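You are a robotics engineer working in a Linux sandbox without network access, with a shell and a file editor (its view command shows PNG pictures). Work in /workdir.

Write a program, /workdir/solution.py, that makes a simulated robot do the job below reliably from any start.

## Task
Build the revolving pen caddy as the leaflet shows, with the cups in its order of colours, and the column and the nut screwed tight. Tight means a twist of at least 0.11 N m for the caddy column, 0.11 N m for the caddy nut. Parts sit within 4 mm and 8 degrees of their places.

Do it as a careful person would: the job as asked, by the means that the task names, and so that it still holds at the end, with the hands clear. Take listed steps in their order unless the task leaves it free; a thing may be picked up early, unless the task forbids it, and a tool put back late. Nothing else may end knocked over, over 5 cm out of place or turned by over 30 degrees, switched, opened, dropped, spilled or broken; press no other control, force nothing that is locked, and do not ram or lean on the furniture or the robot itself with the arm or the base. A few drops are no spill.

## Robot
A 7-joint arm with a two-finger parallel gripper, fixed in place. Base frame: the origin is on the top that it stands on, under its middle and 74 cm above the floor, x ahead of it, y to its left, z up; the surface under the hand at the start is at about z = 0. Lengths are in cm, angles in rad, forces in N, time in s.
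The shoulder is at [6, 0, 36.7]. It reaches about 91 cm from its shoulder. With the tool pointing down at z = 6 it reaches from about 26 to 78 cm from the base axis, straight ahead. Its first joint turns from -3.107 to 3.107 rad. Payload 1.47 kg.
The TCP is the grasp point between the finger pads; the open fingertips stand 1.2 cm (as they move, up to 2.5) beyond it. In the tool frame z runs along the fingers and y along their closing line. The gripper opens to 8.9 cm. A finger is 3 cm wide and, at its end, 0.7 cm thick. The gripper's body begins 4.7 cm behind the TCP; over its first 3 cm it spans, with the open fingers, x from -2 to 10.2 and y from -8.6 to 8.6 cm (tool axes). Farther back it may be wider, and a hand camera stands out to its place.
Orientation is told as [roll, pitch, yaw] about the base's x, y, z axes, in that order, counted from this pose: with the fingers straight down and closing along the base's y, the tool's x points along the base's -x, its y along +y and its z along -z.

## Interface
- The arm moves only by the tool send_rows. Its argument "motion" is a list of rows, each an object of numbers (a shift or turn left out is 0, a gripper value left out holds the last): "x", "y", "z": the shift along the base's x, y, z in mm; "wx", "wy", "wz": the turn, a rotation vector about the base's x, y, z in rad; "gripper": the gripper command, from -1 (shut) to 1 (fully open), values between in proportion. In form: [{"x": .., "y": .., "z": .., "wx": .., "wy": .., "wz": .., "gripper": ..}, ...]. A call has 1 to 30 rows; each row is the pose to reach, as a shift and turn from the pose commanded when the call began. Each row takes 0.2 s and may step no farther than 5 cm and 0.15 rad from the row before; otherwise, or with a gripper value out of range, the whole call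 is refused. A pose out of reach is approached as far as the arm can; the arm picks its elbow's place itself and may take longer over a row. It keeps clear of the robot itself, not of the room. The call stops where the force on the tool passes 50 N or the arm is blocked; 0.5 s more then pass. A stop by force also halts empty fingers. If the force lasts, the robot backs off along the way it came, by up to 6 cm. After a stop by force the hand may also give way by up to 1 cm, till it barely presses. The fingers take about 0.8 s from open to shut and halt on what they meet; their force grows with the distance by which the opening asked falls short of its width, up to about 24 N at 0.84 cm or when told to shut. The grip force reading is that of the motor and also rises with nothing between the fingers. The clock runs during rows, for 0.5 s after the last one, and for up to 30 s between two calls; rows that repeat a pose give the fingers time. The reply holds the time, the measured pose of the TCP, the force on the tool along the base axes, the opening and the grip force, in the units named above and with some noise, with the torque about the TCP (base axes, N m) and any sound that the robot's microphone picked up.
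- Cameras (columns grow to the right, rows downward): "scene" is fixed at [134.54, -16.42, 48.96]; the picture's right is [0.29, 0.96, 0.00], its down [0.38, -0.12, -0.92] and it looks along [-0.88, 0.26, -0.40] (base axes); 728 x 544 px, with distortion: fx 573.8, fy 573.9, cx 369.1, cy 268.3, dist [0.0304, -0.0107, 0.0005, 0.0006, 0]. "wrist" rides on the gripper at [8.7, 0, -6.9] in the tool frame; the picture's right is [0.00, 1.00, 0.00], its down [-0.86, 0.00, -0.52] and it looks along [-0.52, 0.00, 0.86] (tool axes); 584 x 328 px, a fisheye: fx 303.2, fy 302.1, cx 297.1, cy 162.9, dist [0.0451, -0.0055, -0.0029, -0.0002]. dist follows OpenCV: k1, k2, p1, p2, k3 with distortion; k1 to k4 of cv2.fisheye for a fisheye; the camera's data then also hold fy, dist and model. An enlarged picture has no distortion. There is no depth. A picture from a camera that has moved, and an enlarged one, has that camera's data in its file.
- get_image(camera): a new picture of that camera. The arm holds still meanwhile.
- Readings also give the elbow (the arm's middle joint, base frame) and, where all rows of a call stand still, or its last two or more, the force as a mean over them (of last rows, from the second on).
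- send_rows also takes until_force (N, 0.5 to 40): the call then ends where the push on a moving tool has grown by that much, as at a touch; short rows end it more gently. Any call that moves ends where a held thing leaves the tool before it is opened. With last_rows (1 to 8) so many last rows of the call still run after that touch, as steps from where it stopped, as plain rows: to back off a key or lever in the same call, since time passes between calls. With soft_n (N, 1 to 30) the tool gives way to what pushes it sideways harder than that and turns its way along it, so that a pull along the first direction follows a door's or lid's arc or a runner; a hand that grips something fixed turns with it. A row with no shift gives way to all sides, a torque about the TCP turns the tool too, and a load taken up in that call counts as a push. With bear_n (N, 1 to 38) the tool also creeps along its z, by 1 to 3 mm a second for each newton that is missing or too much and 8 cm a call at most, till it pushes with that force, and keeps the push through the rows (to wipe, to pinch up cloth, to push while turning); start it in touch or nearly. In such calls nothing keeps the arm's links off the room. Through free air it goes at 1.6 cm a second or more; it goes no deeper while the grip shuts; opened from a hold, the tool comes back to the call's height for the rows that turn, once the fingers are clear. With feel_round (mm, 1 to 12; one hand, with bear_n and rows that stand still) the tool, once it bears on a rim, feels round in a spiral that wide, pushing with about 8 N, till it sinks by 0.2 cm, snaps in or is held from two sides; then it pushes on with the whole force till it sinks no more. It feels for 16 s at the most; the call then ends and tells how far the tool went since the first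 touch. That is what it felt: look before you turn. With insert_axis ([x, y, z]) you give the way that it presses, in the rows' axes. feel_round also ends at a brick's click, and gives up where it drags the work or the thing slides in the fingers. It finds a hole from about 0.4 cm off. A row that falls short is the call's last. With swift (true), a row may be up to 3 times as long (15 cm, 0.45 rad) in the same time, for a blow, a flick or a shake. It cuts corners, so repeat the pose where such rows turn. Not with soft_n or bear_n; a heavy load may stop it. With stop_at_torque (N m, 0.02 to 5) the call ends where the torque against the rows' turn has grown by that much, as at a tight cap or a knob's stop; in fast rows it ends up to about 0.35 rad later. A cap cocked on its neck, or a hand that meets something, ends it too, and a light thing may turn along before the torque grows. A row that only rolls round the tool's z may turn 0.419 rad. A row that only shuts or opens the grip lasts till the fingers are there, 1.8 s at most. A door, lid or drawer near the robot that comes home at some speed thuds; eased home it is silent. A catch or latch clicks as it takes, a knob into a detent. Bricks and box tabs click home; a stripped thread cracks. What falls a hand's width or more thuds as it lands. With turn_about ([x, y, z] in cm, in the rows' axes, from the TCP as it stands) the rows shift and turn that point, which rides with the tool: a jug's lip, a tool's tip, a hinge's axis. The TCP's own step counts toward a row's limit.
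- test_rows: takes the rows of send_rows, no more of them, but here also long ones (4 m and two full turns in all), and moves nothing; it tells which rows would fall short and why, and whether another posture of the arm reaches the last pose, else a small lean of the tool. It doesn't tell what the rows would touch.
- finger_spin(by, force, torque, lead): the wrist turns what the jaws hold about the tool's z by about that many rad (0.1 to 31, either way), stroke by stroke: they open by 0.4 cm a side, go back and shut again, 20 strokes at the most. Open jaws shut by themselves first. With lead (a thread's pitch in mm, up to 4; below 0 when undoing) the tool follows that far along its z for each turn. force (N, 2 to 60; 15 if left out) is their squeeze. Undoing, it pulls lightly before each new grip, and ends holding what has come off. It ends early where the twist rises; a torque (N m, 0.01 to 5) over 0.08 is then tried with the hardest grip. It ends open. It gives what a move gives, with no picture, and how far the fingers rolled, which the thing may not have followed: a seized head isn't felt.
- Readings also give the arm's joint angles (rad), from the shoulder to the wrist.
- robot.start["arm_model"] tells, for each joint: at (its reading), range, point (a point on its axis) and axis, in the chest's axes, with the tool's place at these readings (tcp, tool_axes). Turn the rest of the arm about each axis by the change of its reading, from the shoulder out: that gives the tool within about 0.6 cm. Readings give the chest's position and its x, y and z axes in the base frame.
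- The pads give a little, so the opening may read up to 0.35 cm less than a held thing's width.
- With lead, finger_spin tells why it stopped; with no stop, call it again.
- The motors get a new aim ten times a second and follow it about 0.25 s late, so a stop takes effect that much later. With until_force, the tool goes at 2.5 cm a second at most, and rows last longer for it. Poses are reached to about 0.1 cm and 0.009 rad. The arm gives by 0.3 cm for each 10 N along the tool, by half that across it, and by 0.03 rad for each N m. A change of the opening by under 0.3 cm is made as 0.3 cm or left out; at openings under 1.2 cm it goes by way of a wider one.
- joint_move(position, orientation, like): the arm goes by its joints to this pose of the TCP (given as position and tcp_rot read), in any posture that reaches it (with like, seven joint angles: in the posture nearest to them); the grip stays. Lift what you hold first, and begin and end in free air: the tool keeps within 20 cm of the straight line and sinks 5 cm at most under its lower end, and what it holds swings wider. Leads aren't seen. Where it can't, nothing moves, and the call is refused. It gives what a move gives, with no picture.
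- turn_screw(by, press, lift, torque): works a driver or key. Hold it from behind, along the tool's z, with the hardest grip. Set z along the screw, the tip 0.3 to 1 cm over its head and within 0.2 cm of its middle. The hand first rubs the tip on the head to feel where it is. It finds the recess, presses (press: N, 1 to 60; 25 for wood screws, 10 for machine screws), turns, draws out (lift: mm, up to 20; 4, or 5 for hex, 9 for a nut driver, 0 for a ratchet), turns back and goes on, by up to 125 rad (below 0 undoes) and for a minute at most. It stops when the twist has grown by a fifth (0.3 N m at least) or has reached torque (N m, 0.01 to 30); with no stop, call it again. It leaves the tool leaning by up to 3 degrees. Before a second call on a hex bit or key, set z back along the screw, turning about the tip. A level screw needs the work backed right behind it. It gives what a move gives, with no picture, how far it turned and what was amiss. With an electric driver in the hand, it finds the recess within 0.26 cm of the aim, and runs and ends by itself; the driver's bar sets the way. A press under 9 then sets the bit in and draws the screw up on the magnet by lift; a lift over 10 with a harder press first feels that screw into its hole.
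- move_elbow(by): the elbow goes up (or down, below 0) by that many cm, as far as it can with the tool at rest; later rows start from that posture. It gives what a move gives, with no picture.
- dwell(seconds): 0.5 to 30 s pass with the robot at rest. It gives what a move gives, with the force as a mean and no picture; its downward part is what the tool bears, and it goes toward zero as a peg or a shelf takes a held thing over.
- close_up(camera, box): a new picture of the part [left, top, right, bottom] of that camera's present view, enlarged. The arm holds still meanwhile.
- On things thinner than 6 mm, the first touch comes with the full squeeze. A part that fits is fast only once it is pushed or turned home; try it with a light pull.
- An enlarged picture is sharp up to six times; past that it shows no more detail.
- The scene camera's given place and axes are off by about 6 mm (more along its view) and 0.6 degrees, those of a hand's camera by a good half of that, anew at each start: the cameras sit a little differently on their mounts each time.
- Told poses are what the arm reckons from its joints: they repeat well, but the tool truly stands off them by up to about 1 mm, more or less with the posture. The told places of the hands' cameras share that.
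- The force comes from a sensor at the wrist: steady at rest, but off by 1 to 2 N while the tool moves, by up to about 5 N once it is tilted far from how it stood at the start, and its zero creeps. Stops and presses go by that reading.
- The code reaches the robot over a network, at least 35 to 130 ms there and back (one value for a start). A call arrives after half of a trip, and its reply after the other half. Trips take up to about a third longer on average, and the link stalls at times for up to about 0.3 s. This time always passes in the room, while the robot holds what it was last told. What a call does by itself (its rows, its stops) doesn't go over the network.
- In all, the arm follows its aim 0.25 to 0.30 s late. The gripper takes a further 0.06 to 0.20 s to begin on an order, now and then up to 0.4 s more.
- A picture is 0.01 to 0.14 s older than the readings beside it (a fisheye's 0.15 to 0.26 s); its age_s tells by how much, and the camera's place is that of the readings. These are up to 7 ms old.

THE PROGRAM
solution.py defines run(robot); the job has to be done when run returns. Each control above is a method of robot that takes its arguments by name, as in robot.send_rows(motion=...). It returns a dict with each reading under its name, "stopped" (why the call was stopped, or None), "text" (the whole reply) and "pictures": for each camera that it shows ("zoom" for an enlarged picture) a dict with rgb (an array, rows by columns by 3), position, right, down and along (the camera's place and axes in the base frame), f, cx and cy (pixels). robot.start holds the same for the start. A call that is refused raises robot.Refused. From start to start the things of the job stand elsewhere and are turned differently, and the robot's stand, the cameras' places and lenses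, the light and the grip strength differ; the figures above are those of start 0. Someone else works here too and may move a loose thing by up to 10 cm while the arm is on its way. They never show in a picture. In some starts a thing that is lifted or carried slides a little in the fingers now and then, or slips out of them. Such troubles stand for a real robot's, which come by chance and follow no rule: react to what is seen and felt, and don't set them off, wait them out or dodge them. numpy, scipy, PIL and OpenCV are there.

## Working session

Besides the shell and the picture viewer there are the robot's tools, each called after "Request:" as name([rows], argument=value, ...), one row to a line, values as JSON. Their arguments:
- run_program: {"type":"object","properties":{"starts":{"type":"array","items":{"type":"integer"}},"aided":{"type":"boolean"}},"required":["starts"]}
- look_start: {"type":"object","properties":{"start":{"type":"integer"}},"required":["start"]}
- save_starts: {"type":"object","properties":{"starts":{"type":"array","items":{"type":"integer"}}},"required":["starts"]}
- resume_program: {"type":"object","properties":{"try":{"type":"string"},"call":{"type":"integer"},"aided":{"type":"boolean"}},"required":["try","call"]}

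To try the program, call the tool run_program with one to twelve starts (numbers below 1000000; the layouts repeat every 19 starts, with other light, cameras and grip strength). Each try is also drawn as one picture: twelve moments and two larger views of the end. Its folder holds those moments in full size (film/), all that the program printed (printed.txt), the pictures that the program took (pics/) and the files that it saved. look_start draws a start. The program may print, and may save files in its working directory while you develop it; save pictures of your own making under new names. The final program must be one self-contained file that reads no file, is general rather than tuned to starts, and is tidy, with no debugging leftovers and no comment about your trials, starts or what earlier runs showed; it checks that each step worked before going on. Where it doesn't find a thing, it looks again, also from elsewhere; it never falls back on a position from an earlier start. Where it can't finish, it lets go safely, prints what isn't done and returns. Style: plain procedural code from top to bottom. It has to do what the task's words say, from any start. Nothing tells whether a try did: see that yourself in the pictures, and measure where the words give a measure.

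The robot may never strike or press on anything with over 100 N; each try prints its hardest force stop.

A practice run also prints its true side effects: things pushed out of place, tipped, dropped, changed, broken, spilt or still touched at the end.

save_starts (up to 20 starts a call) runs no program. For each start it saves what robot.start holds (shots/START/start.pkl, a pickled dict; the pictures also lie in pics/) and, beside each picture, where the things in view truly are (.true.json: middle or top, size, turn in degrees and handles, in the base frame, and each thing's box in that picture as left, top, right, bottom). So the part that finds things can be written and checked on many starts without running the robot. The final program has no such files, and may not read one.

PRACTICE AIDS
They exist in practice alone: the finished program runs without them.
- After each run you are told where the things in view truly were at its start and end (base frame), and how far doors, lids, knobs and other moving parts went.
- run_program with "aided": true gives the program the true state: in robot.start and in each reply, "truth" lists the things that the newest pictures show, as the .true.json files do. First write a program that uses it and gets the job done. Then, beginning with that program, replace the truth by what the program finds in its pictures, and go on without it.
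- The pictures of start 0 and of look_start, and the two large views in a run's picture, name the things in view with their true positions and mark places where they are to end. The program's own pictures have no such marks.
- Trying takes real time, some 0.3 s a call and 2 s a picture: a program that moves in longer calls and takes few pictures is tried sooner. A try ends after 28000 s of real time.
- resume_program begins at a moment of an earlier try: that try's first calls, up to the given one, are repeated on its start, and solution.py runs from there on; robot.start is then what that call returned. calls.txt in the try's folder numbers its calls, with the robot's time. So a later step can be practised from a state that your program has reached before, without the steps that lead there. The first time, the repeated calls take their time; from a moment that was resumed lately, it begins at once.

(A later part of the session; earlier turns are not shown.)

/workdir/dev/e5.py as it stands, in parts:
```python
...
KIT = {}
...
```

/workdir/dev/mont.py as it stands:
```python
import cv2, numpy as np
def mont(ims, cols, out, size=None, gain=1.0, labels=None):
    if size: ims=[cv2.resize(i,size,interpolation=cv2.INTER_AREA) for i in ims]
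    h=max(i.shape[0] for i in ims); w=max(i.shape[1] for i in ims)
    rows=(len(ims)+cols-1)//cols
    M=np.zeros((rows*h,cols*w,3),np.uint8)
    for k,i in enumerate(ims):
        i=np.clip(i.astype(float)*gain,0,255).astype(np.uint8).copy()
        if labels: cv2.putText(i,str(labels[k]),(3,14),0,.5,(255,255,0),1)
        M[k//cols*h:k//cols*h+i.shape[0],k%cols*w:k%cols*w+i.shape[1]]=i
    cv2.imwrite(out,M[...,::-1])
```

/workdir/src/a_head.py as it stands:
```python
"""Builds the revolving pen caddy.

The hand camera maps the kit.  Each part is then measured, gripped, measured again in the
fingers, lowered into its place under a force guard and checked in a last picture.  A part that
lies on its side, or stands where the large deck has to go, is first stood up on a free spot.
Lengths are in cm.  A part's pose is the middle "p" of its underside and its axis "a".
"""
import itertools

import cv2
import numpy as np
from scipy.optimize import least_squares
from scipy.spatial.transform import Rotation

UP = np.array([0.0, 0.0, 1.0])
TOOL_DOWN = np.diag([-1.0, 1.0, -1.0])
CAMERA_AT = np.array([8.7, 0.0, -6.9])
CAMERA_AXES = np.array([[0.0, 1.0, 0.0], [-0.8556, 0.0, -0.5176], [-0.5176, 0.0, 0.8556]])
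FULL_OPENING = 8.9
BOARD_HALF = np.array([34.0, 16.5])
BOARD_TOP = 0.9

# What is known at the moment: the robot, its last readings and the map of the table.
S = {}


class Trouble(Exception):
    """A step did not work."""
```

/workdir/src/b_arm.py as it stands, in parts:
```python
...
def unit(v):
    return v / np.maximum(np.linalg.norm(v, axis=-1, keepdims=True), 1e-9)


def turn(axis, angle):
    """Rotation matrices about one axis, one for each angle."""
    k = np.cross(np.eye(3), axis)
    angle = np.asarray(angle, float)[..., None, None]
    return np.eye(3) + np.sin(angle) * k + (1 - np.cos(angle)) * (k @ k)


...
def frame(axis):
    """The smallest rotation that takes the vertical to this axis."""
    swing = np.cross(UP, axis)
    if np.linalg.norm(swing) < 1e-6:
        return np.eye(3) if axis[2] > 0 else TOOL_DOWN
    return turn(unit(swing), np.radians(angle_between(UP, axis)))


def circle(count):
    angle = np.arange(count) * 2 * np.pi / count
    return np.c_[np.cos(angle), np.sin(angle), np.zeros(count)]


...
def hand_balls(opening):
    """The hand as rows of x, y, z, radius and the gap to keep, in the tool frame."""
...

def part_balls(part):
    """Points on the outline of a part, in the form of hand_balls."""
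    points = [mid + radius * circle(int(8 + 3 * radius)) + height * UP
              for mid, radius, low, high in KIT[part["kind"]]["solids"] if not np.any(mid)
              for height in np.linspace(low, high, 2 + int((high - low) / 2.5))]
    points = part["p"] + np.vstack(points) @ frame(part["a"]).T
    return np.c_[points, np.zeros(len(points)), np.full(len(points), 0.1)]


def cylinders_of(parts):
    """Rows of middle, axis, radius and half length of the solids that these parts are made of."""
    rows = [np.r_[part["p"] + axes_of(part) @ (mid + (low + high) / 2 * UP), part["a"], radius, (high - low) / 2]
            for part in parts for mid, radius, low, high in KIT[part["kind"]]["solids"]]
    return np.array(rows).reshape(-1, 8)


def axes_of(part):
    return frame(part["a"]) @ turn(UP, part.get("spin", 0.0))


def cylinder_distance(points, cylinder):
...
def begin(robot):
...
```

View /workdir/dev/a.png

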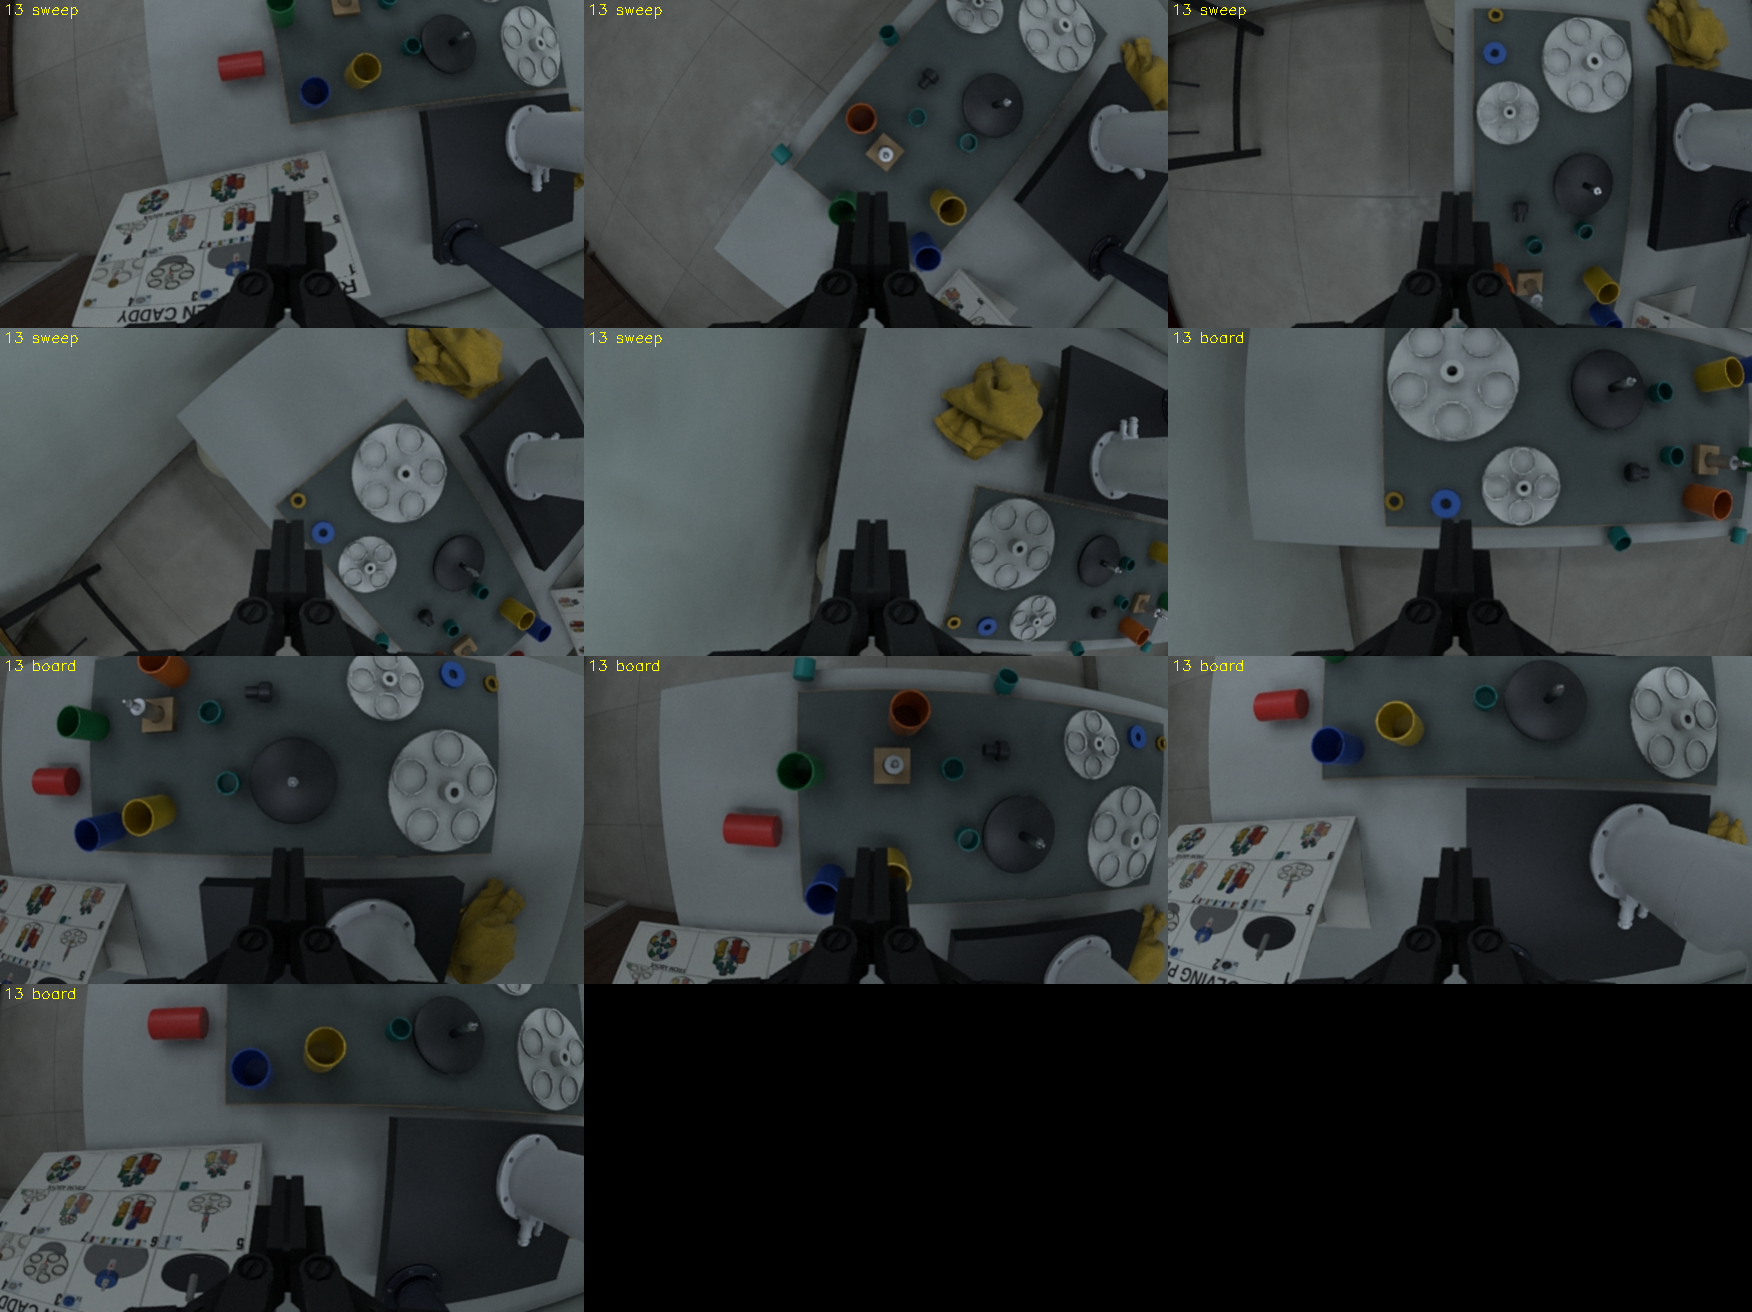

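```bash
cd /workdir && cat > dev/v2.py <<'E'
import pickle,sys
sys.path.insert(0,'dev')
from mont import mont
L=pickle.load(open('runs/004_start8/log.pkl','rb'))
print(list(L.keys()))
L2=pickle.load(open('runs/006_start1/log.pkl','rb'))
print(list(L2.keys()) if isinstance(L2,dict) else [l[0] for l in L2])
ims=[];lab=[]
for k,r in L.items():
    for c,p in r.get('pictures',{}).items():
        if c=='zoom': ims.append(p['rgb']);lab.append(k)
print(lab)
mont(ims[:12],4,'dev/a.png',size=(440,440),labels=lab,gain=1.5)
E
python dev/v2.py
```

```text
['hi', 'caddy foot', 'large deck', 'small deck', 'bearing ring', 'brass collar', 'caddy nut', 'caddy column', 'w8.9', 's8.9', 'w6', 's6', 'w4', 's4', 'w2', 's2', 'w0', 's0']
['hold0', 'after1', 'hold2', 'after3', 'hold4', 'after5', 'hold6', 'after7']
['caddy foot', 'large deck', 'small deck', 'bearing ring', 'brass collar', 'caddy nut', 'caddy column']
```

View /workdir/dev/a.png

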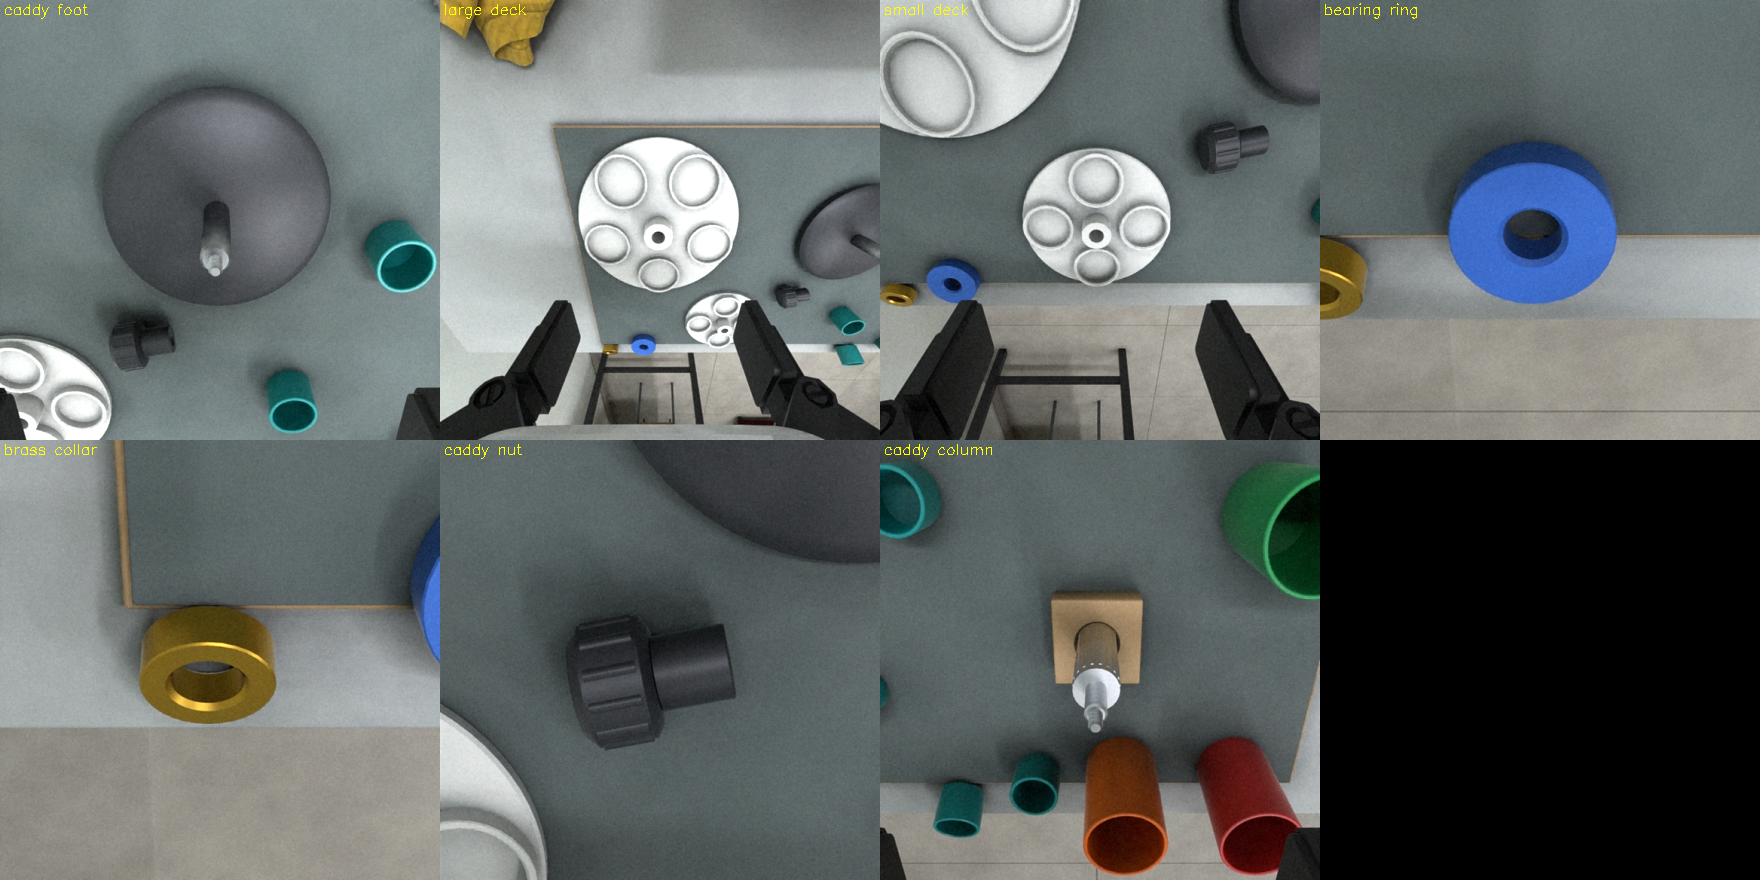

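```bash
cd /workdir
cat > src/c_eye.py <<'E'


# ---------------------------------------------------------------- pictures

def camera_of(view):
    """The camera's place and its axes as rows, put right by what is known of the hand camera's mount."""
    mount = S["mount"] * view["on hand"]
    axes = np.array([view["right"], view["down"], view["along"]])
    return view["position"] + mount[:3] @ axes, Rotation.from_rotvec(mount[3:]).as_matrix().T @ axes


def pixels(view, points):
    place, axes = camera_of(view)
    seen = (points - place) @ axes.T
    off = np.maximum(np.hypot(seen[..., 0], seen[..., 1]), 1e-9)
    angle = np.minimum(np.arctan2(off, seen[..., 2]), 1.4)
    bend = np.asarray(view.get("dist", ()))
    if view.get("model") == "fisheye":
        radius = angle * np.polyval(np.r_[bend[::-1], 1], angle ** 2)
    else:
        radius = np.tan(angle) * np.polyval(np.r_[bend[:2][::-1], 1], np.minimum(np.tan(angle), 1.2) ** 2)
    return seen[..., :2] * (radius / off)[..., None] * [view["f"], view.get("fy", view["f"])] + [view["cx"], view["cy"]]


def sample(image, at):
    """The image's values at these pixels; NaN where it shows nothing."""
    flat = at.reshape(-1, 2).astype(np.float32)
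    rows = np.resize(flat, (-(-len(flat) // 1024), 1024, 2))
    values = cv2.remap(image, rows, None, cv2.INTER_LINEAR, borderValue=(np.nan,) * 4)
    return values.reshape(rows.size // 2, -1)[:len(flat)].reshape(at.shape[:-1] + image.shape[2:])


def view_of(picture, on_hand=True):
    """A picture with the logarithm of its colours, in which the hand is blanked out."""
    view = dict(picture, **{"on hand": on_hand})
    view["log"] = cv2.GaussianBlur(np.log(picture["rgb"].astype(np.float32) + 12), (0, 0), 0.9)
    if on_hand:
        balls = hand_balls(S["opening"])
        balls = balls[balls[:, 2] > -7.5]
        corners = np.array(list(itertools.product((-1, 1), repeat=3))) * [1.1, 1.05, 1.25]
        hidden = np.zeros(view["log"].shape[:2], np.uint8)
        for ball in balls:
            outline = pixels(view, S["p"] + (ball[:3] + ball[3] * corners) @ S["R"].T)
            cv2.fillConvexPoly(hidden, cv2.convexHull(np.clip(outline, -5000, 5000).astype(np.int32)), 1)
        view["log"][hidden > 0] = np.nan
    return view


def plan_grid(middle, half, pitch, height):
    """Points on a level plane, in rows along y and columns along x."""
    steps = np.arange(-half, half + pitch / 2, pitch)
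    return np.stack(np.meshgrid(middle[0] + steps, middle[1] + steps, [height]), -1)[:, :, 0]


def mean_of(stack, least=1.0):
    """The mean along the first axis of the values that aren't NaN, counting at least so many."""
    stack = np.array(stack)
    return np.nansum(stack, 0) / np.maximum(np.sum(~np.isnan(stack), 0), least)


# ---------------------------------------------------------------- the board

def board_rim():
    """Points round the board in its own frame, and the directions that lead off it."""
    points, outward = [], []
    for axis, side in itertools.product((0, 1), (-1, 1)):
        along = np.arange(1 - BOARD_HALF[1 - axis], BOARD_HALF[1 - axis], 1.5)
        across = side * np.eye(3)[axis]
        points.append(BOARD_HALF[axis] * across + along[:, None] * np.eye(3)[1 - axis] + 0.6 * UP)
        outward.append(np.tile(across, (len(along), 1)))
    return np.vstack(points), np.vstack(outward)


def find_board(views):
    """The board's middle and axes: the dark oblong of its size on the light table."""
    grid = plan_grid((25, 0), 100, 1.0, 0.6)
    plans = [sample(view["log"].mean(2), pixels(view, grid)) for view in views]
    slope = mean_of([np.clip(np.gradient(plan), -0.15, 0.15) for plan in plans]).astype(np.float32)
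    slope = [cv2.GaussianBlur(s, (0, 0), 0.8) for s in slope[::-1]]
    points, outward = board_rim()
    best = (-np.inf,)
    for yaw in np.radians(np.arange(0, 180, 2.0)):
        axes = turn(UP, yaw)
        cells = np.round(points @ axes.T).astype(int) + 40
        score = 0
        for k in (0, 1):
            kernel = np.zeros((81, 81), np.float32)
            np.add.at(kernel, (cells[:, 1], cells[:, 0]), outward @ axes[k])
            score = score + cv2.filter2D(slope[k], -1, kernel, borderType=cv2.BORDER_CONSTANT)
        if score.max() > best[0]:
            best = score.max(), grid.reshape(-1, 3)[score.argmax()] * [1, 1, 0], axes
    return best
E
cat > dev/base.py <<'E'
import pickle, sys, json, glob, time, os, warnings
sys.path.insert(0,'/workdir/dev')
from mont import mont
for f in sorted(glob.glob('/workdir/src/[a-z]_*.py')): exec(compile(open(f).read(), f, 'exec'))
np.set_printoptions(precision=2, suppress=True, linewidth=170)
class Fake:
    class Refused(Exception): pass
def start_of(s):
    r = Fake(); r.start = pickle.load(open(f'/workdir/shots/{s}/start.pkl','rb')); begin(r); return r.start
def truth_of(s):
    T=[]
    for f in glob.glob(f'/workdir/shots/{s}/pics/*scene*.true.json'):
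        d=json.load(open(f)); T+= d if isinstance(d,list) else d.get('things',d)
    return T
def true_board(T):
    col=[t for t in T if t['name']=='caddy column'][0]; u=turn(UP,np.radians(col['yaw']))
    return np.array(col['centre'])*[1,1,0]-u@[20,-5,0], u
def old_view(p, opening=0.0):
    A=np.array([p['right'],p['down'],p['along']]); S['R']=A.T@CAMERA_AXES; S['p']=p['position']-S['R']@CAMERA_AT; S['opening']=opening
    return view_of(p)
E
cat > dev/t2.py <<'E'
exec(open('dev/base.py').read())
for s in range(19):
    st=start_of(s); t=time.time()
    V=[view_of(st['pictures']['scene'],False), view_of(st['pictures']['wrist'])]
    m,u=true_board(truth_of(s))
    out=[]
    for vs in (V[:1],V):
        sc,mid,ax=find_board(vs)
        out.append('%.1f %s %.0f'%(sc,(mid-m)[:2],np.degrees(np.arcsin(np.cross(u[:,0],ax[:,0])[2]))))
    print(s,m[:2],round(np.degrees(np.arctan2(u[1,0],u[0,0]))),out,round(time.time()-t,1), S['p'], S['q'][1])
E
head -c 600 shots/0/pics/000_scene.true.json; python dev/t2.py
```

```text
{"time_s": 0.0, "things": [{"name": "bearing ring", "centre": [49.8, 1.1, 1.5], "size": [4.2, 4.2, 1.2], "yaw": 2.0, "tilt": 0, "foot_top_z": [0.9, 2.1], "box": [308, 311, 332, 329]}, {"name": "large deck", "centre": [26.5, 14.5, 2.5], "size": [19.0, 19.0, 3.2], "yaw": 0.0, "tilt": 0, "foot_top_z": [0.9, 4.1], "box": [313, 244, 403, 282]}, {"name": "brass collar", "centre": [25.8, 0.1, 1.4], "size": [2.8, 2.8, 1.0], "yaw": -91.0, "tilt": 0, "foot_top_z": [0.9, 1.9], "box": [283, 263, 297, 272]}, {"name": "small deck", "centre": [36.5, -1.5, 2.1], "size": [11.6, 11.6, 2.4], "yaw": 0.0, "tilt": 0 [50.   8.5] 0 ['9.5 [ 1.  -1.5] 2', '8.9 [-72.   -5.5] 0'] 0.8 [35.3  39.17 29.2 ] 0.099
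1 [36.5 10. ] 90 ['11.0 [0.5 0. ] 0', '10.8 [0.5 0. ] 0'] 0.8 [28.48 24.59 27.8 ] -0.412
2 [31.5 10. ] 90 ['9.9 [ 3.5 -1. ] 0', '9.2 [-82.5  39. ] 50'] 0.8 [45.4  -8.67 27.95] -0.958
3 [41.4 10. ] 90 ['10.4 [-0.4  0. ] 0', '9.7 [-0.4  0. ] 0'] 0.7 [33.95 37.26 25.08] 0.084
4 [31.5 10. ] 90 ['11.2 [-0.5 -1. ] 0', '11.4 [-0.5 -1. ] 0'] 0.5 [43.7  30.69 35.51] 0.038
5 [22.21 29.32] 135 ['10.0 [0.79 0.68] 1', '9.9 [ 0.79 -0.32] -1'] 0.5 [17.09 48.86 35.88] 0.086
6 [50.  11.5] -180 ['11.6 [0.  0.5] -2', '10.1 [ 0.  -0.5] -2'] 0.5 [46.03 -5.02 31.64] -0.894
7 [31.5 10. ] 90 ['9.2 [-0.5  0. ] 0', '8.4 [-0.5  0. ] 0'] 0.7 [42.46 -1.76 30.73] -0.536
8 [36.5 10. ] 90 ['8.2 [ 0.5 -1. ] 2', '7.7 [ 0.5 -1. ] 2'] 0.7 [33.03 23.97 28.86] -0.321
9 [ 29.31 -41.38] 135 ['7.7 [1.69 0.38] -1', '7.3 [-0.31 -1.62] 1'] 0.8 [45.93 -6.01 28.12] -0.927
10 [50.  11.5] -180 ['10.4 [2.  0.5] -2', '10.4 [2.  0.5] -2'] 0.7 [37.6  11.03 34.7 ] -0.644
11 [22.21 29.32] 135 ['10.7 [-0.21  1.68] -1', '9.8 [-0.21  0.68] -1'] 0.7 [11.14 35.55 29.47] -0.337
12 [36.5 10. ] 90 ['11.0 [1.5 0. ] 2', '10.6 [0.5 0. ] 0'] 0.8 [34.26 27.14 27.3 ] -0.192
13 [31.5 10. ] 90 ['8.4 [-14.5   6. ] -38', '8.0 [-57.5 -19. ] -50'] 0.8 [38.25  8.53 36.01] -0.724
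14 [ 29.31 -41.38] 135 ['10.0 [-0.31 -0.62] 1', '8.9 [-21.31  19.38] -5'] 0.7 [45.49 -8.63 35.  ] -0.883
15 [50.   1.5] 180 ['9.4 [-26.    0.5] -0', '10.1 [-26.    0.5] -0'] 0.7 [45.66  7.71 31.75] -0.66
16 [36.5 10. ] 90 ['10.0 [0.5 0. ] 2', '9.9 [-55.5 -22. ] -50'] 0.8 [36.37 13.33 32.25] -0.538
17 [50.   1.5] 180 ['10.0 [ 0.  -1.5] -2', '8.9 [ 0.  -0.5] -2'] 0.7 [34.75 34.38 26.09] 0.01
18 [31.5 10. ] 90 ['8.6 [-34.5 -18. ] -54', '7.9 [-50.5 -30. ] -54'] 0.7 [19.83 41.5  35.07] -0.124
```

```bash
cd /workdir && cat > dev/t3.py <<'E'
exec(open('dev/base.py').read())
ims=[]
for s in (0,2,9,13,14,15,16,18):
    st=start_of(s); print(s, S['q'], st['elbow'])
    V=[view_of(st['pictures']['scene'],False), view_of(st['pictures']['wrist'])]
    g=plan_grid((25,0),100,.66,.6)
    for v in V:
        ims.append(np.nan_to_num(np.exp(sample(v['log'],pixels(v,g)))-12)[::-1])
mont(ims,6,'dev/a.png',gain=1.5)
E
python dev/t3.py
```

```text
0 [ 0.83  0.1   0.1   2.03 -0.01  1.02 -2.2 ] [11.11, 6.31, 65.29]
2 [-1.77 -0.96  1.28  2.28  0.92  1.37  2.2 ] [15.51, 21.6, 54.8]
9 [-1.69 -0.93  1.28  2.28  0.9   1.35  2.29] [13.7, 21.8, 55.5]
13 [ 1.23 -0.72 -0.76  2.38 -0.49  1.36 -2.42] [3.89, -16.82, 61.19]
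14 [-1.74 -0.88  1.14  2.15  0.78  1.49  2.27] [14.18, 20.19, 57.01]
15 [ 1.57 -0.66 -1.17  2.25 -0.64  1.26 -2.43] [10.79, -16.39, 61.09]
16 [ 0.98 -0.54 -0.5   2.49 -0.27  1.15 -2.48] [2.0, -10.61, 64.19]
18 [ 1.13 -0.12  0.11  2.11  0.01  1.16 -1.9 ] [6.11, 1.69, 66.39]
```

View /workdir/dev/a.png

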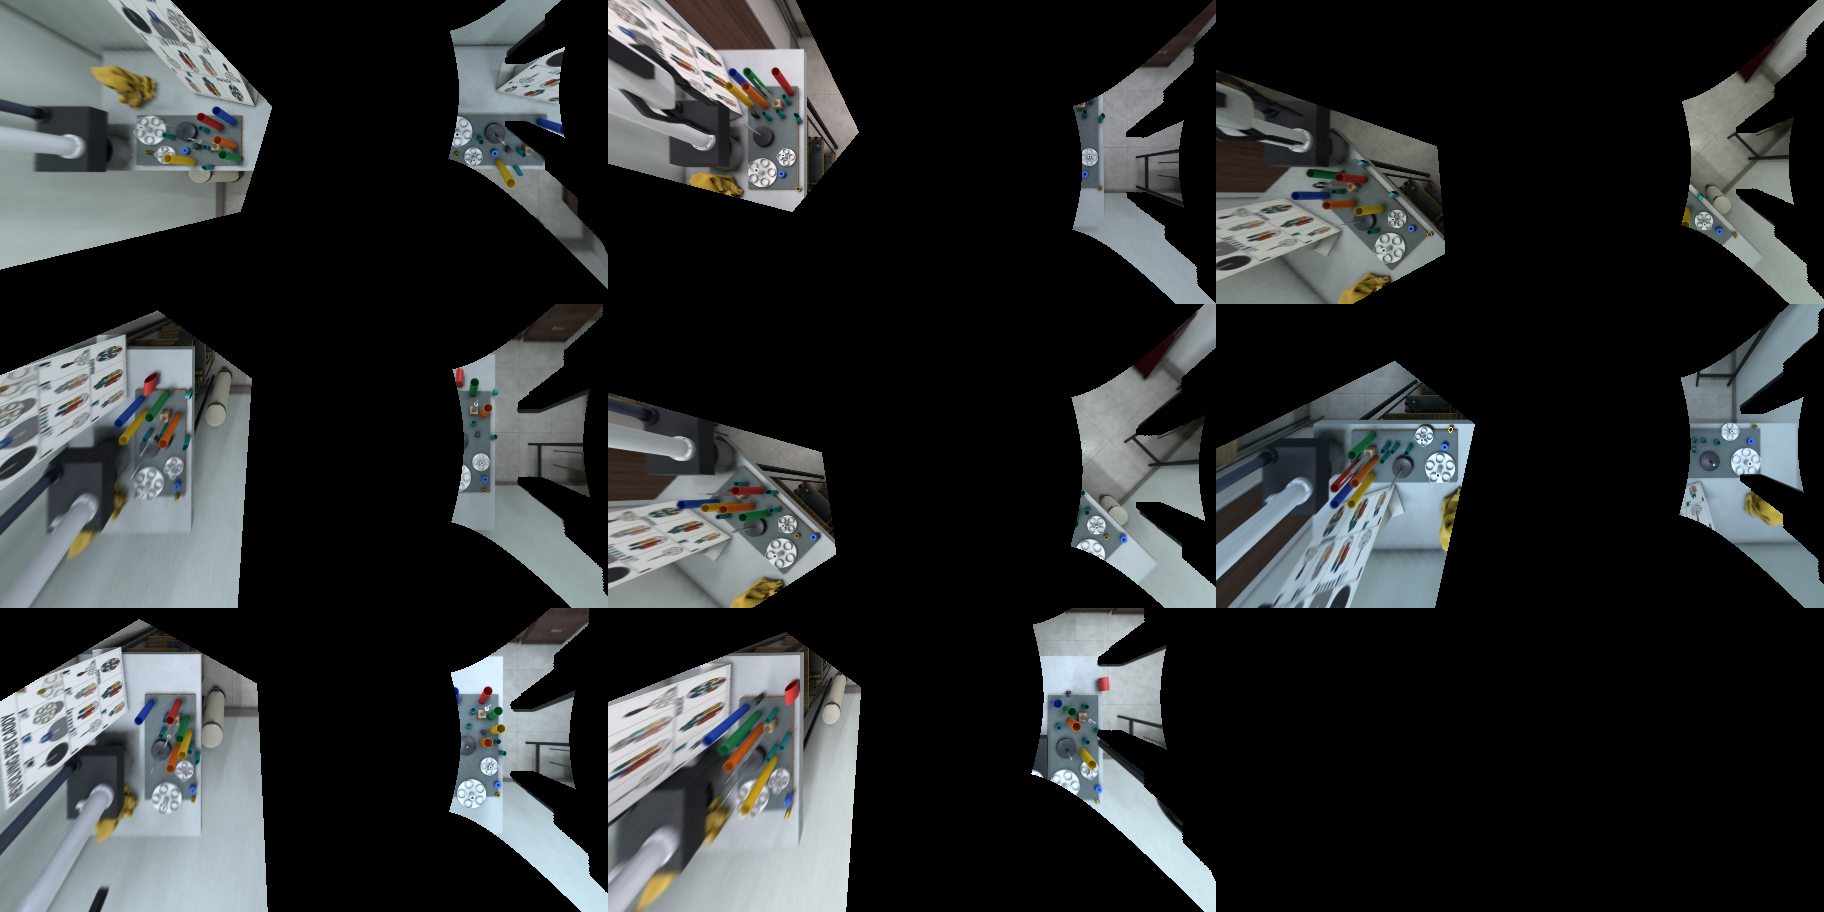

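```bash
cd /workdir && python - <<'E'
import re
h=open('src/a_head.py').read()
h=h.replace('''# What is known''','''

def seats(count, spread, outer, inner, floor, top):
    """The cylinders that make a deck's ring of rimmed seats."""
    return [(spread * np.cos(angle), spread * np.sin(angle), radius, floor, top)
            for angle in np.arange(count) * 2 * np.pi / count for radius in (outer, -inner)]


# Each shape is a list of cylinders: x, y, radius (below 0 for a hole), low end, high end.
SHAPES = {
    "foot": [(0, 0, 6.2, 0, 0.8), (0, 0, 0.7, 0.8, 7.2), (0, 0, 0.35, 7.2, 8.2)],
    "ring": [(0, 0, 2.1, 0, 1.2), (0, 0, -0.8, 0, 1.2)],
    "large deck": [(0, 0, 9.5, 0, 0.4), (0, 0, 1.6, 0.4, 3.2), (0, 0, -0.8, 0, 3.2)]
    + seats(5, 6.6, 2.8, 2.55, 0.4, 1.1),
    "collar": [(0, 0, 1.4, 0, 1.0), (0, 0, -0.8, 0, 1.0)],
    "column": [(0, 0, 1.1, 0, 7.6), (0, 0, 0.5, 7.6, 9.9), (0, 0, 0.35, 9.9, 10.9)],
    "cup": [(0, 0, 2.4, 0, 8.0), (0, 0, -2.2, 0.3, 8.0)],
    "small deck": [(0, 0, 5.8, 0, 0.4), (0, 0, 1.1, 0.4, 2.4), (0, 0, -0.55, 0, 2.4)]
    + seats(4, 3.8, 2.0, 1.75, 0.4, 1.0),
    "nut": [(0, 0, 0.85, 0, 2.0), (0, 0, 1.5, 2.0, 3.7)],
    "pot": [(0, 0, 1.6, 0, 3.0), (0, 0, -1.4, 0.3, 3.0)],
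}

# What is known''').replace('BOARD_TOP = 0.9\n\n\n\n','BOARD_TOP = 0.9\n\n\n')
open('src/a_head.py','w').write(h)
b=open('src/b_arm.py').read()
old=b[b.index('def part_balls'):b.index('def axes_of')]
new='''def part_balls(part):
    """Points on the outline of a part, in the form of hand_balls."""
    points = [radius * circle(int(8 + 3 * radius)) + height * UP
              for x, y, radius, low, high in SHAPES[part["shape"]] if radius > 0 and x == y == 0
              for height in np.linspace(low, high, 2 + int((high - low) / 2.5))]
    points = part["p"] + np.vstack(points) @ frame(part["a"]).T
    return np.c_[points, np.zeros(len(points)), np.full(len(points), 0.1)]


def cylinders_of(parts, holes=False):
    """Rows of middle, axis, radius and half length of the cylinders that these parts are made of."""
    rows = [np.zeros((0, 8))]
    for part in parts:
        x, y, radius, low, high = np.array(SHAPES[part["shape"]]).T
        middles = part["p"] + np.c_[x, y, (low + high) / 2] @ axes_of(part).T
        rows.append(np.c_[middles, np.tile(part["a"], (len(x), 1)), radius, (high - low) / 2][(radius > 0) | holes])
    return np.vstack(rows)


'''
b=b.replace(old,new)
open('src/b_arm.py','w').write(b)
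E
cat >> src/c_eye.py <<'E'


# ---------------------------------------------------------------- fitting parts to pictures

def thickness(cylinders, eye, points, beyond=0.0):
    """How much material lies on the rays from the eye to the points, and so far beyond them."""
    length = np.linalg.norm(points - eye, axis=-1, keepdims=True)
    rays, start, axis = (points - eye) / length, eye - cylinders[:, :3], cylinders[:, 3:6]
    climb, level = rays @ axis.T + 1e-9, np.sum(start * axis, 1)
    start = start - level[:, None] * axis
    a, b = np.maximum(1 - climb ** 2, 1e-9), rays @ start.T
    root = np.sqrt(np.maximum(b * b - a * (np.sum(start * start, 1) - cylinders[:, 6] ** 2), 0))
    middle, half = -level / climb, cylinders[:, 7] / np.abs(climb)
    enter = np.maximum(np.maximum((-b - root) / a, middle - half), 0)
    leave = np.minimum(np.minimum((-b + root) / a, middle + half), length + beyond)
    return np.maximum(leave - enter, 0) @ np.sign(cylinders[:, 6])


def edges_of(part, eye, others):
    """The part's edge points that the eye sees, and the directions across the edges, away from the material."""
    own, axes, axis = cylinders_of([part], True), axes_of(part), part["a"]
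    points, tangents, outward = [], [], []
    for middle, radius, half in zip(own[:, :3], own[:, 6], own[:, 7]):
        spokes = circle(int(14 + 9 * abs(radius))) @ axes.T
        for end in (-1, 1):
            points.append(middle + abs(radius) * spokes + end * half * axis)
            tangents.append(np.cross(axis, spokes))
            outward.append(np.sign(radius) * spokes + end * axis)
        toward = eye - middle - axis * (axis @ (eye - middle))
        if 0 < radius < np.linalg.norm(toward) and half > 0.4:
            along = np.linspace(-0.85, 0.85, int(3 + 4 * half))[:, None] * half * axis
            for side in (-1, 1):
                spoke = turn(axis, side * np.arccos(radius / np.linalg.norm(toward))) @ unit(toward)
                points.append(middle + radius * spoke + along)
                tangents.append(np.tile(axis, (len(along), 1)))
                outward.append(np.tile(spoke, (len(along), 1)))
    points, tangents, outward = np.vstack(points), np.vstack(tangents), np.vstack(outward)
    across = unit(np.cross(points - eye, tangents))
    across *= np.where(np.sum(across * outward, 1) < 0, -1, 1)[:, None]
    seen = thickness(np.vstack([own, others]), eye, points) < 0.06
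    return points[seen], across[seen], tangents[seen]
E
cat >> dev/base.py <<'E'
NAMES={'caddy foot':('foot','dark'),'bearing ring':('ring','blue'),'large deck':('large deck','white'),'small deck':('small deck','white'),'brass collar':('collar','brass'),'caddy column':('column','silver'),'caddy nut':('nut','dark'),'clip pot':('pot','teal')}
for c in 'blue green yellow red orange'.split(): NAMES[c+' pen cup']=('cup',c)
def true_parts(T):
    out=[]
    for t in T:
        if t['name'] not in NAMES: continue
        sh,col=NAMES[t['name']]
        if any(o['shape']==sh and np.linalg.norm(o['c']-t['centre'])<.5 for o in out): continue
        h=max(r[4] for r in SHAPES[sh])
        out.append(dict(shape=sh,colour=col,c=np.array(t['centre']),p=np.array(t['centre'])-h/2*UP,a=UP.copy(),spin=np.radians(t['yaw']),tilt=t.get('tilt',0),yaw=t['yaw']))
    return out
def draw(view, parts, gain=1.5, scale=1, others=None):
    im=np.clip(view['rgb']*gain,0,255).astype(np.uint8)
    im=cv2.resize(im,None,fx=scale,fy=scale,interpolation=cv2.INTER_CUBIC)
    for part in parts:
        P=edges_of(part,camera_of(view)[0],np.zeros((0,8)) if others is None else others)[0]
        for u in (pixels(view,P)+.5)*scale-.5:
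            if np.abs(u).max()<5000: cv2.circle(im,(int(u[0]*16),int(u[1]*16)),12,(255,0,255),-1,cv2.LINE_AA,4)
    return im
E
cat > dev/t4.py <<'E'
exec(open('dev/base.py').read())
import collections
ST=collections.defaultdict(list)
for s in (0,4,6,7,10,13,17,18):
    start_of(s); L=pickle.load(open(f'runs/008_start{s}/log.pkl','rb'))
    T=sum([l[2] for l in L],[]); P=true_parts(T); m,u=true_board(T)
    refs=[]
    for tag,p,_ in L:
        if tag!='board': continue
        v=old_view(p); eye=camera_of(v)[0]
        rng=np.random.default_rng(0)
        B=m+(rng.uniform(-1,1,(500,3))*[33,16,0]+[0,0,.9])@u.T
        ref=np.nanmedian(sample(v['log'],pixels(v,B)),0); refs.append(np.exp(ref)-12)
        Tb=m+(rng.uniform(-1,1,(200,3))*[2,14,0]+[38,0,0])@u.T
        x=sample(v['log'],pixels(v,Tb))-ref; ST['table'].append(x[~np.isnan(x[:,0])])
        x=sample(v['log'],pixels(v,B))-ref; x=x[thickness(cylinders_of(P),eye,B)==0]; ST['board'].append(x[~np.isnan(x[:,0])])
        for q in P:
            if q['tilt']>5 and q['shape']!='nut': continue
            c=cylinders_of([q])[0]; r=c[6]
            ang=rng.uniform(0,6.28,60); rad=(rng.uniform(.6,.85,60) if q['shape'] in('ring','collar') else np.sqrt(rng.uniform(0,.6,60)))*r
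            X=c[:3]+np.c_[rad*np.cos(ang),rad*np.sin(ang),rng.uniform(-.7,.7,60)*c[7]]
            if q['shape']=='nut': X=q['c']+rng.uniform(-.5,.5,(60,3))
            if q['shape']=='column': X[:,2]=rng.uniform(4,8,60)
            X=X[thickness(cylinders_of([o for o in P if o is not q]),eye,X)==0]
            x=sample(v['log'],pixels(v,X))-ref; ST[q['shape']+' '+q['colour']].append(x[~np.isnan(x[:,0])])
            if q['shape']=='column':
                X=np.r_[q['c'][:2],2.9]+1.7*circle(20); x=sample(v['log'],pixels(v,X))-ref; ST['block'].append(x[~np.isnan(x[:,0])])
    print(s,np.round(refs).astype(int).tolist())
for k,x in ST.items():
    x=np.vstack(x); L=x.mean(1); a=x[:,0]-x[:,1]/2-x[:,2]/2; b=(x[:,1]-x[:,2])*.866
    hue=np.degrees(np.arctan2(b,a)); 
    if 'teal' in k or 'blue' in k or 'green' in k: hue%=360
    pc=lambda z: np.percentile(z,[3,20,50,80,97])
    print('%-18s'%k,len(x),'L',pc(L),'max',pc(x.max(1)),'sat',pc(np.hypot(a,b)),'hue',pc(hue).round())
E
python dev/t4.py
```

```text
0 [[52, 61, 64], [57, 67, 72], [58, 68, 73], [50, 59, 63], [56, 66, 71]]Traceback (most recent call last):
  File "/workdir/dev/t4.py", line 25, in <module>
    x=sample(v['log'],pixels(v,X))-ref; ST[q['shape']+' '+q['colour']].append(x[~np.isnan(x[:,0])])
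      ~~~~~~^^^^^^^^^^^^^^^^^^^^^^
  File "/workdir/src/c_eye.py", line 29, in sample
    values = cv2.remap(image, rows, None, cv2.INTER_LINEAR, borderValue=(np.nan,) * 4)
cv2.error: OpenCV(4.12.0) /io/opencv/modules/imgproc/src/imgwarp.cpp:1703: error: (-215:Assertion failed) !_map1.empty() in function 'remap'
```

```bash
cd /workdir && sed -i 's|rows = np.resize(flat, (-(-len(flat) // 1024), 1024, 2))|rows = np.resize(flat, (len(flat) // 1024 + 1, 1024, 2))|' src/c_eye.py && python dev/t4.py
```

```text
0 [[52, 61, 64], [57, 67, 72], [58, 68, 73], [50, 59, 63], [56, 66, 71]]
4 [[63, 74, 79], [57, 66, 72], [56, 65, 70], [58, 66, 72], [55, 64, 70]]
6 [[53, 60, 63], [59, 68, 71], [65, 75, 79], [58, 67, 71], [59, 68, 72]]
7 [[59, 68, 73], [56, 66, 72], [55, 64, 70], [50, 60, 65], [53, 62, 67]]
10 [[57, 69, 75], [54, 66, 71], [64, 78, 86], [57, 70, 76], [58, 70, 78]]
13 [[49, 57, 58], [46, 53, 54], [42, 50, 52], [50, 59, 61], [42, 49, 51]]
17 [[65, 78, 86], [65, 78, 88], [68, 82, 92], [63, 76, 85], [63, 78, 87]]
18 [[59, 69, 74], [59, 69, 74], [53, 63, 67], [61, 72, 77], [54, 64, 68]]
table              6001 L [-1.09 -0.37  0.29  0.6   0.67] max [-0.78 -0.14  0.38  0.63  0.7 ] sat [0.03 0.05 0.06 0.09 1.36] hue [-134.  -12.   -2.    6.   34.]
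board              10470 L [-0.39 -0.12 -0.01  0.06  0.23] max [-0.35 -0.1   0.    0.07  0.37] sat [0.   0.01 0.02 0.03 0.35] hue [-176. -159. -120.   58.  175.]
ring blue          1272 L [-0.52 -0.    0.17  0.23  0.3 ] max [-0.12  0.34  0.62  0.69  0.74] sat [0.13 0.6  0.74 0.79 0.83] hue [215. 216. 217. 219. 223.]
large deck white   2355 L [0.32 0.52 0.66 0.74 0.82] max [0.36 0.56 0.7  0.78 0.86] sat [0.03 0.05 0.06 0.07 0.08] hue [-27.  -6.   2.   7.  14.]
collar brass       1143 L [-0.7  -0.39 -0.1   0.09  0.42] max [-0.41 -0.11  0.22  0.44  0.59] sat [0.04 0.38 0.71 0.85 0.98] hue [32. 43. 45. 46. 49.]
small deck white   1595 L [0.24 0.45 0.6  0.69 0.78] max [0.27 0.49 0.64 0.73 0.81] sat [0.03 0.05 0.06 0.07 0.08] hue [-28. -11.  -1.   4.   9.]
cup red            1468 L [-1.54 -1.31 -0.75 -0.52 -0.27] max [-0.96 -0.49 -0.06  0.21  0.36] sat [0.7  0.92 1.11 1.25 1.41] hue [-1.  1.  2.  3.  4.]
cup yellow         1707 L [-1.18 -0.87 -0.35 -0.13  0.08] max [-0.67 -0.25  0.2   0.42  0.57] sat [0.82 1.03 1.28 1.49 1.7 ] hue [42. 46. 49. 51. 52.]
cup green          1287 L [-1.58 -1.28 -0.66 -0.5  -0.23] max [-1.31 -0.86 -0.23 -0.09  0.06] sat [0.12 0.45 0.63 0.81 0.94] hue [107. 131. 143. 149. 153.]
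cup blue           2144 L [-1.46 -1.19 -0.67 -0.43 -0.15] max [-1.01 -0.66 -0.2   0.07  0.28] sat [0.25 0.6  0.78 0.92 1.07] hue [218. 222. 227. 234. 248.]
cup orange         1933 L [-1.4  -1.05 -0.5  -0.28 -0.03] max [-0.73 -0.24  0.22  0.4   0.56] sat [0.72 0.98 1.22 1.39 1.58] hue [10. 21. 27. 32. 34.]
pot teal           5777 L [-1.2  -0.9  -0.61 -0.34 -0.1 ] max [-0.95 -0.61 -0.37 -0.15  0.05] sat [0.18 0.46 0.69 0.89 1.1 ] hue [178. 180. 181. 182. 187.]
column silver      1473 L [-0.21 -0.08  0.03  0.52  0.8 ] max [-0.15  0.    0.15  0.55  0.84] sat [0.03 0.05 0.09 0.19 0.37] hue [-51. -29.  22.  31.  99.]
block              499 L [-0.72 -0.05  0.15  0.27  0.47] max [-0.34  0.11  0.36  0.48  0.61] sat [0.07 0.23 0.37 0.41 0.44] hue [-0. 28. 30. 31. 47.]
nut dark           1584 L [-0.97 -0.7  -0.49 -0.32 -0.13] max [-0.93 -0.67 -0.46 -0.29 -0.1 ] sat [0.02 0.04 0.05 0.06 0.09] hue [-121.  -91.  -68.  -42.  106.]
foot dark          2400 L [-0.64 -0.42 -0.3  -0.14  0.06] max [-0.61 -0.4  -0.28 -0.11  0.09] sat [0.02 0.04 0.05 0.06 0.07] hue [-100.  -75.  -59.  -46.  -11.]
```

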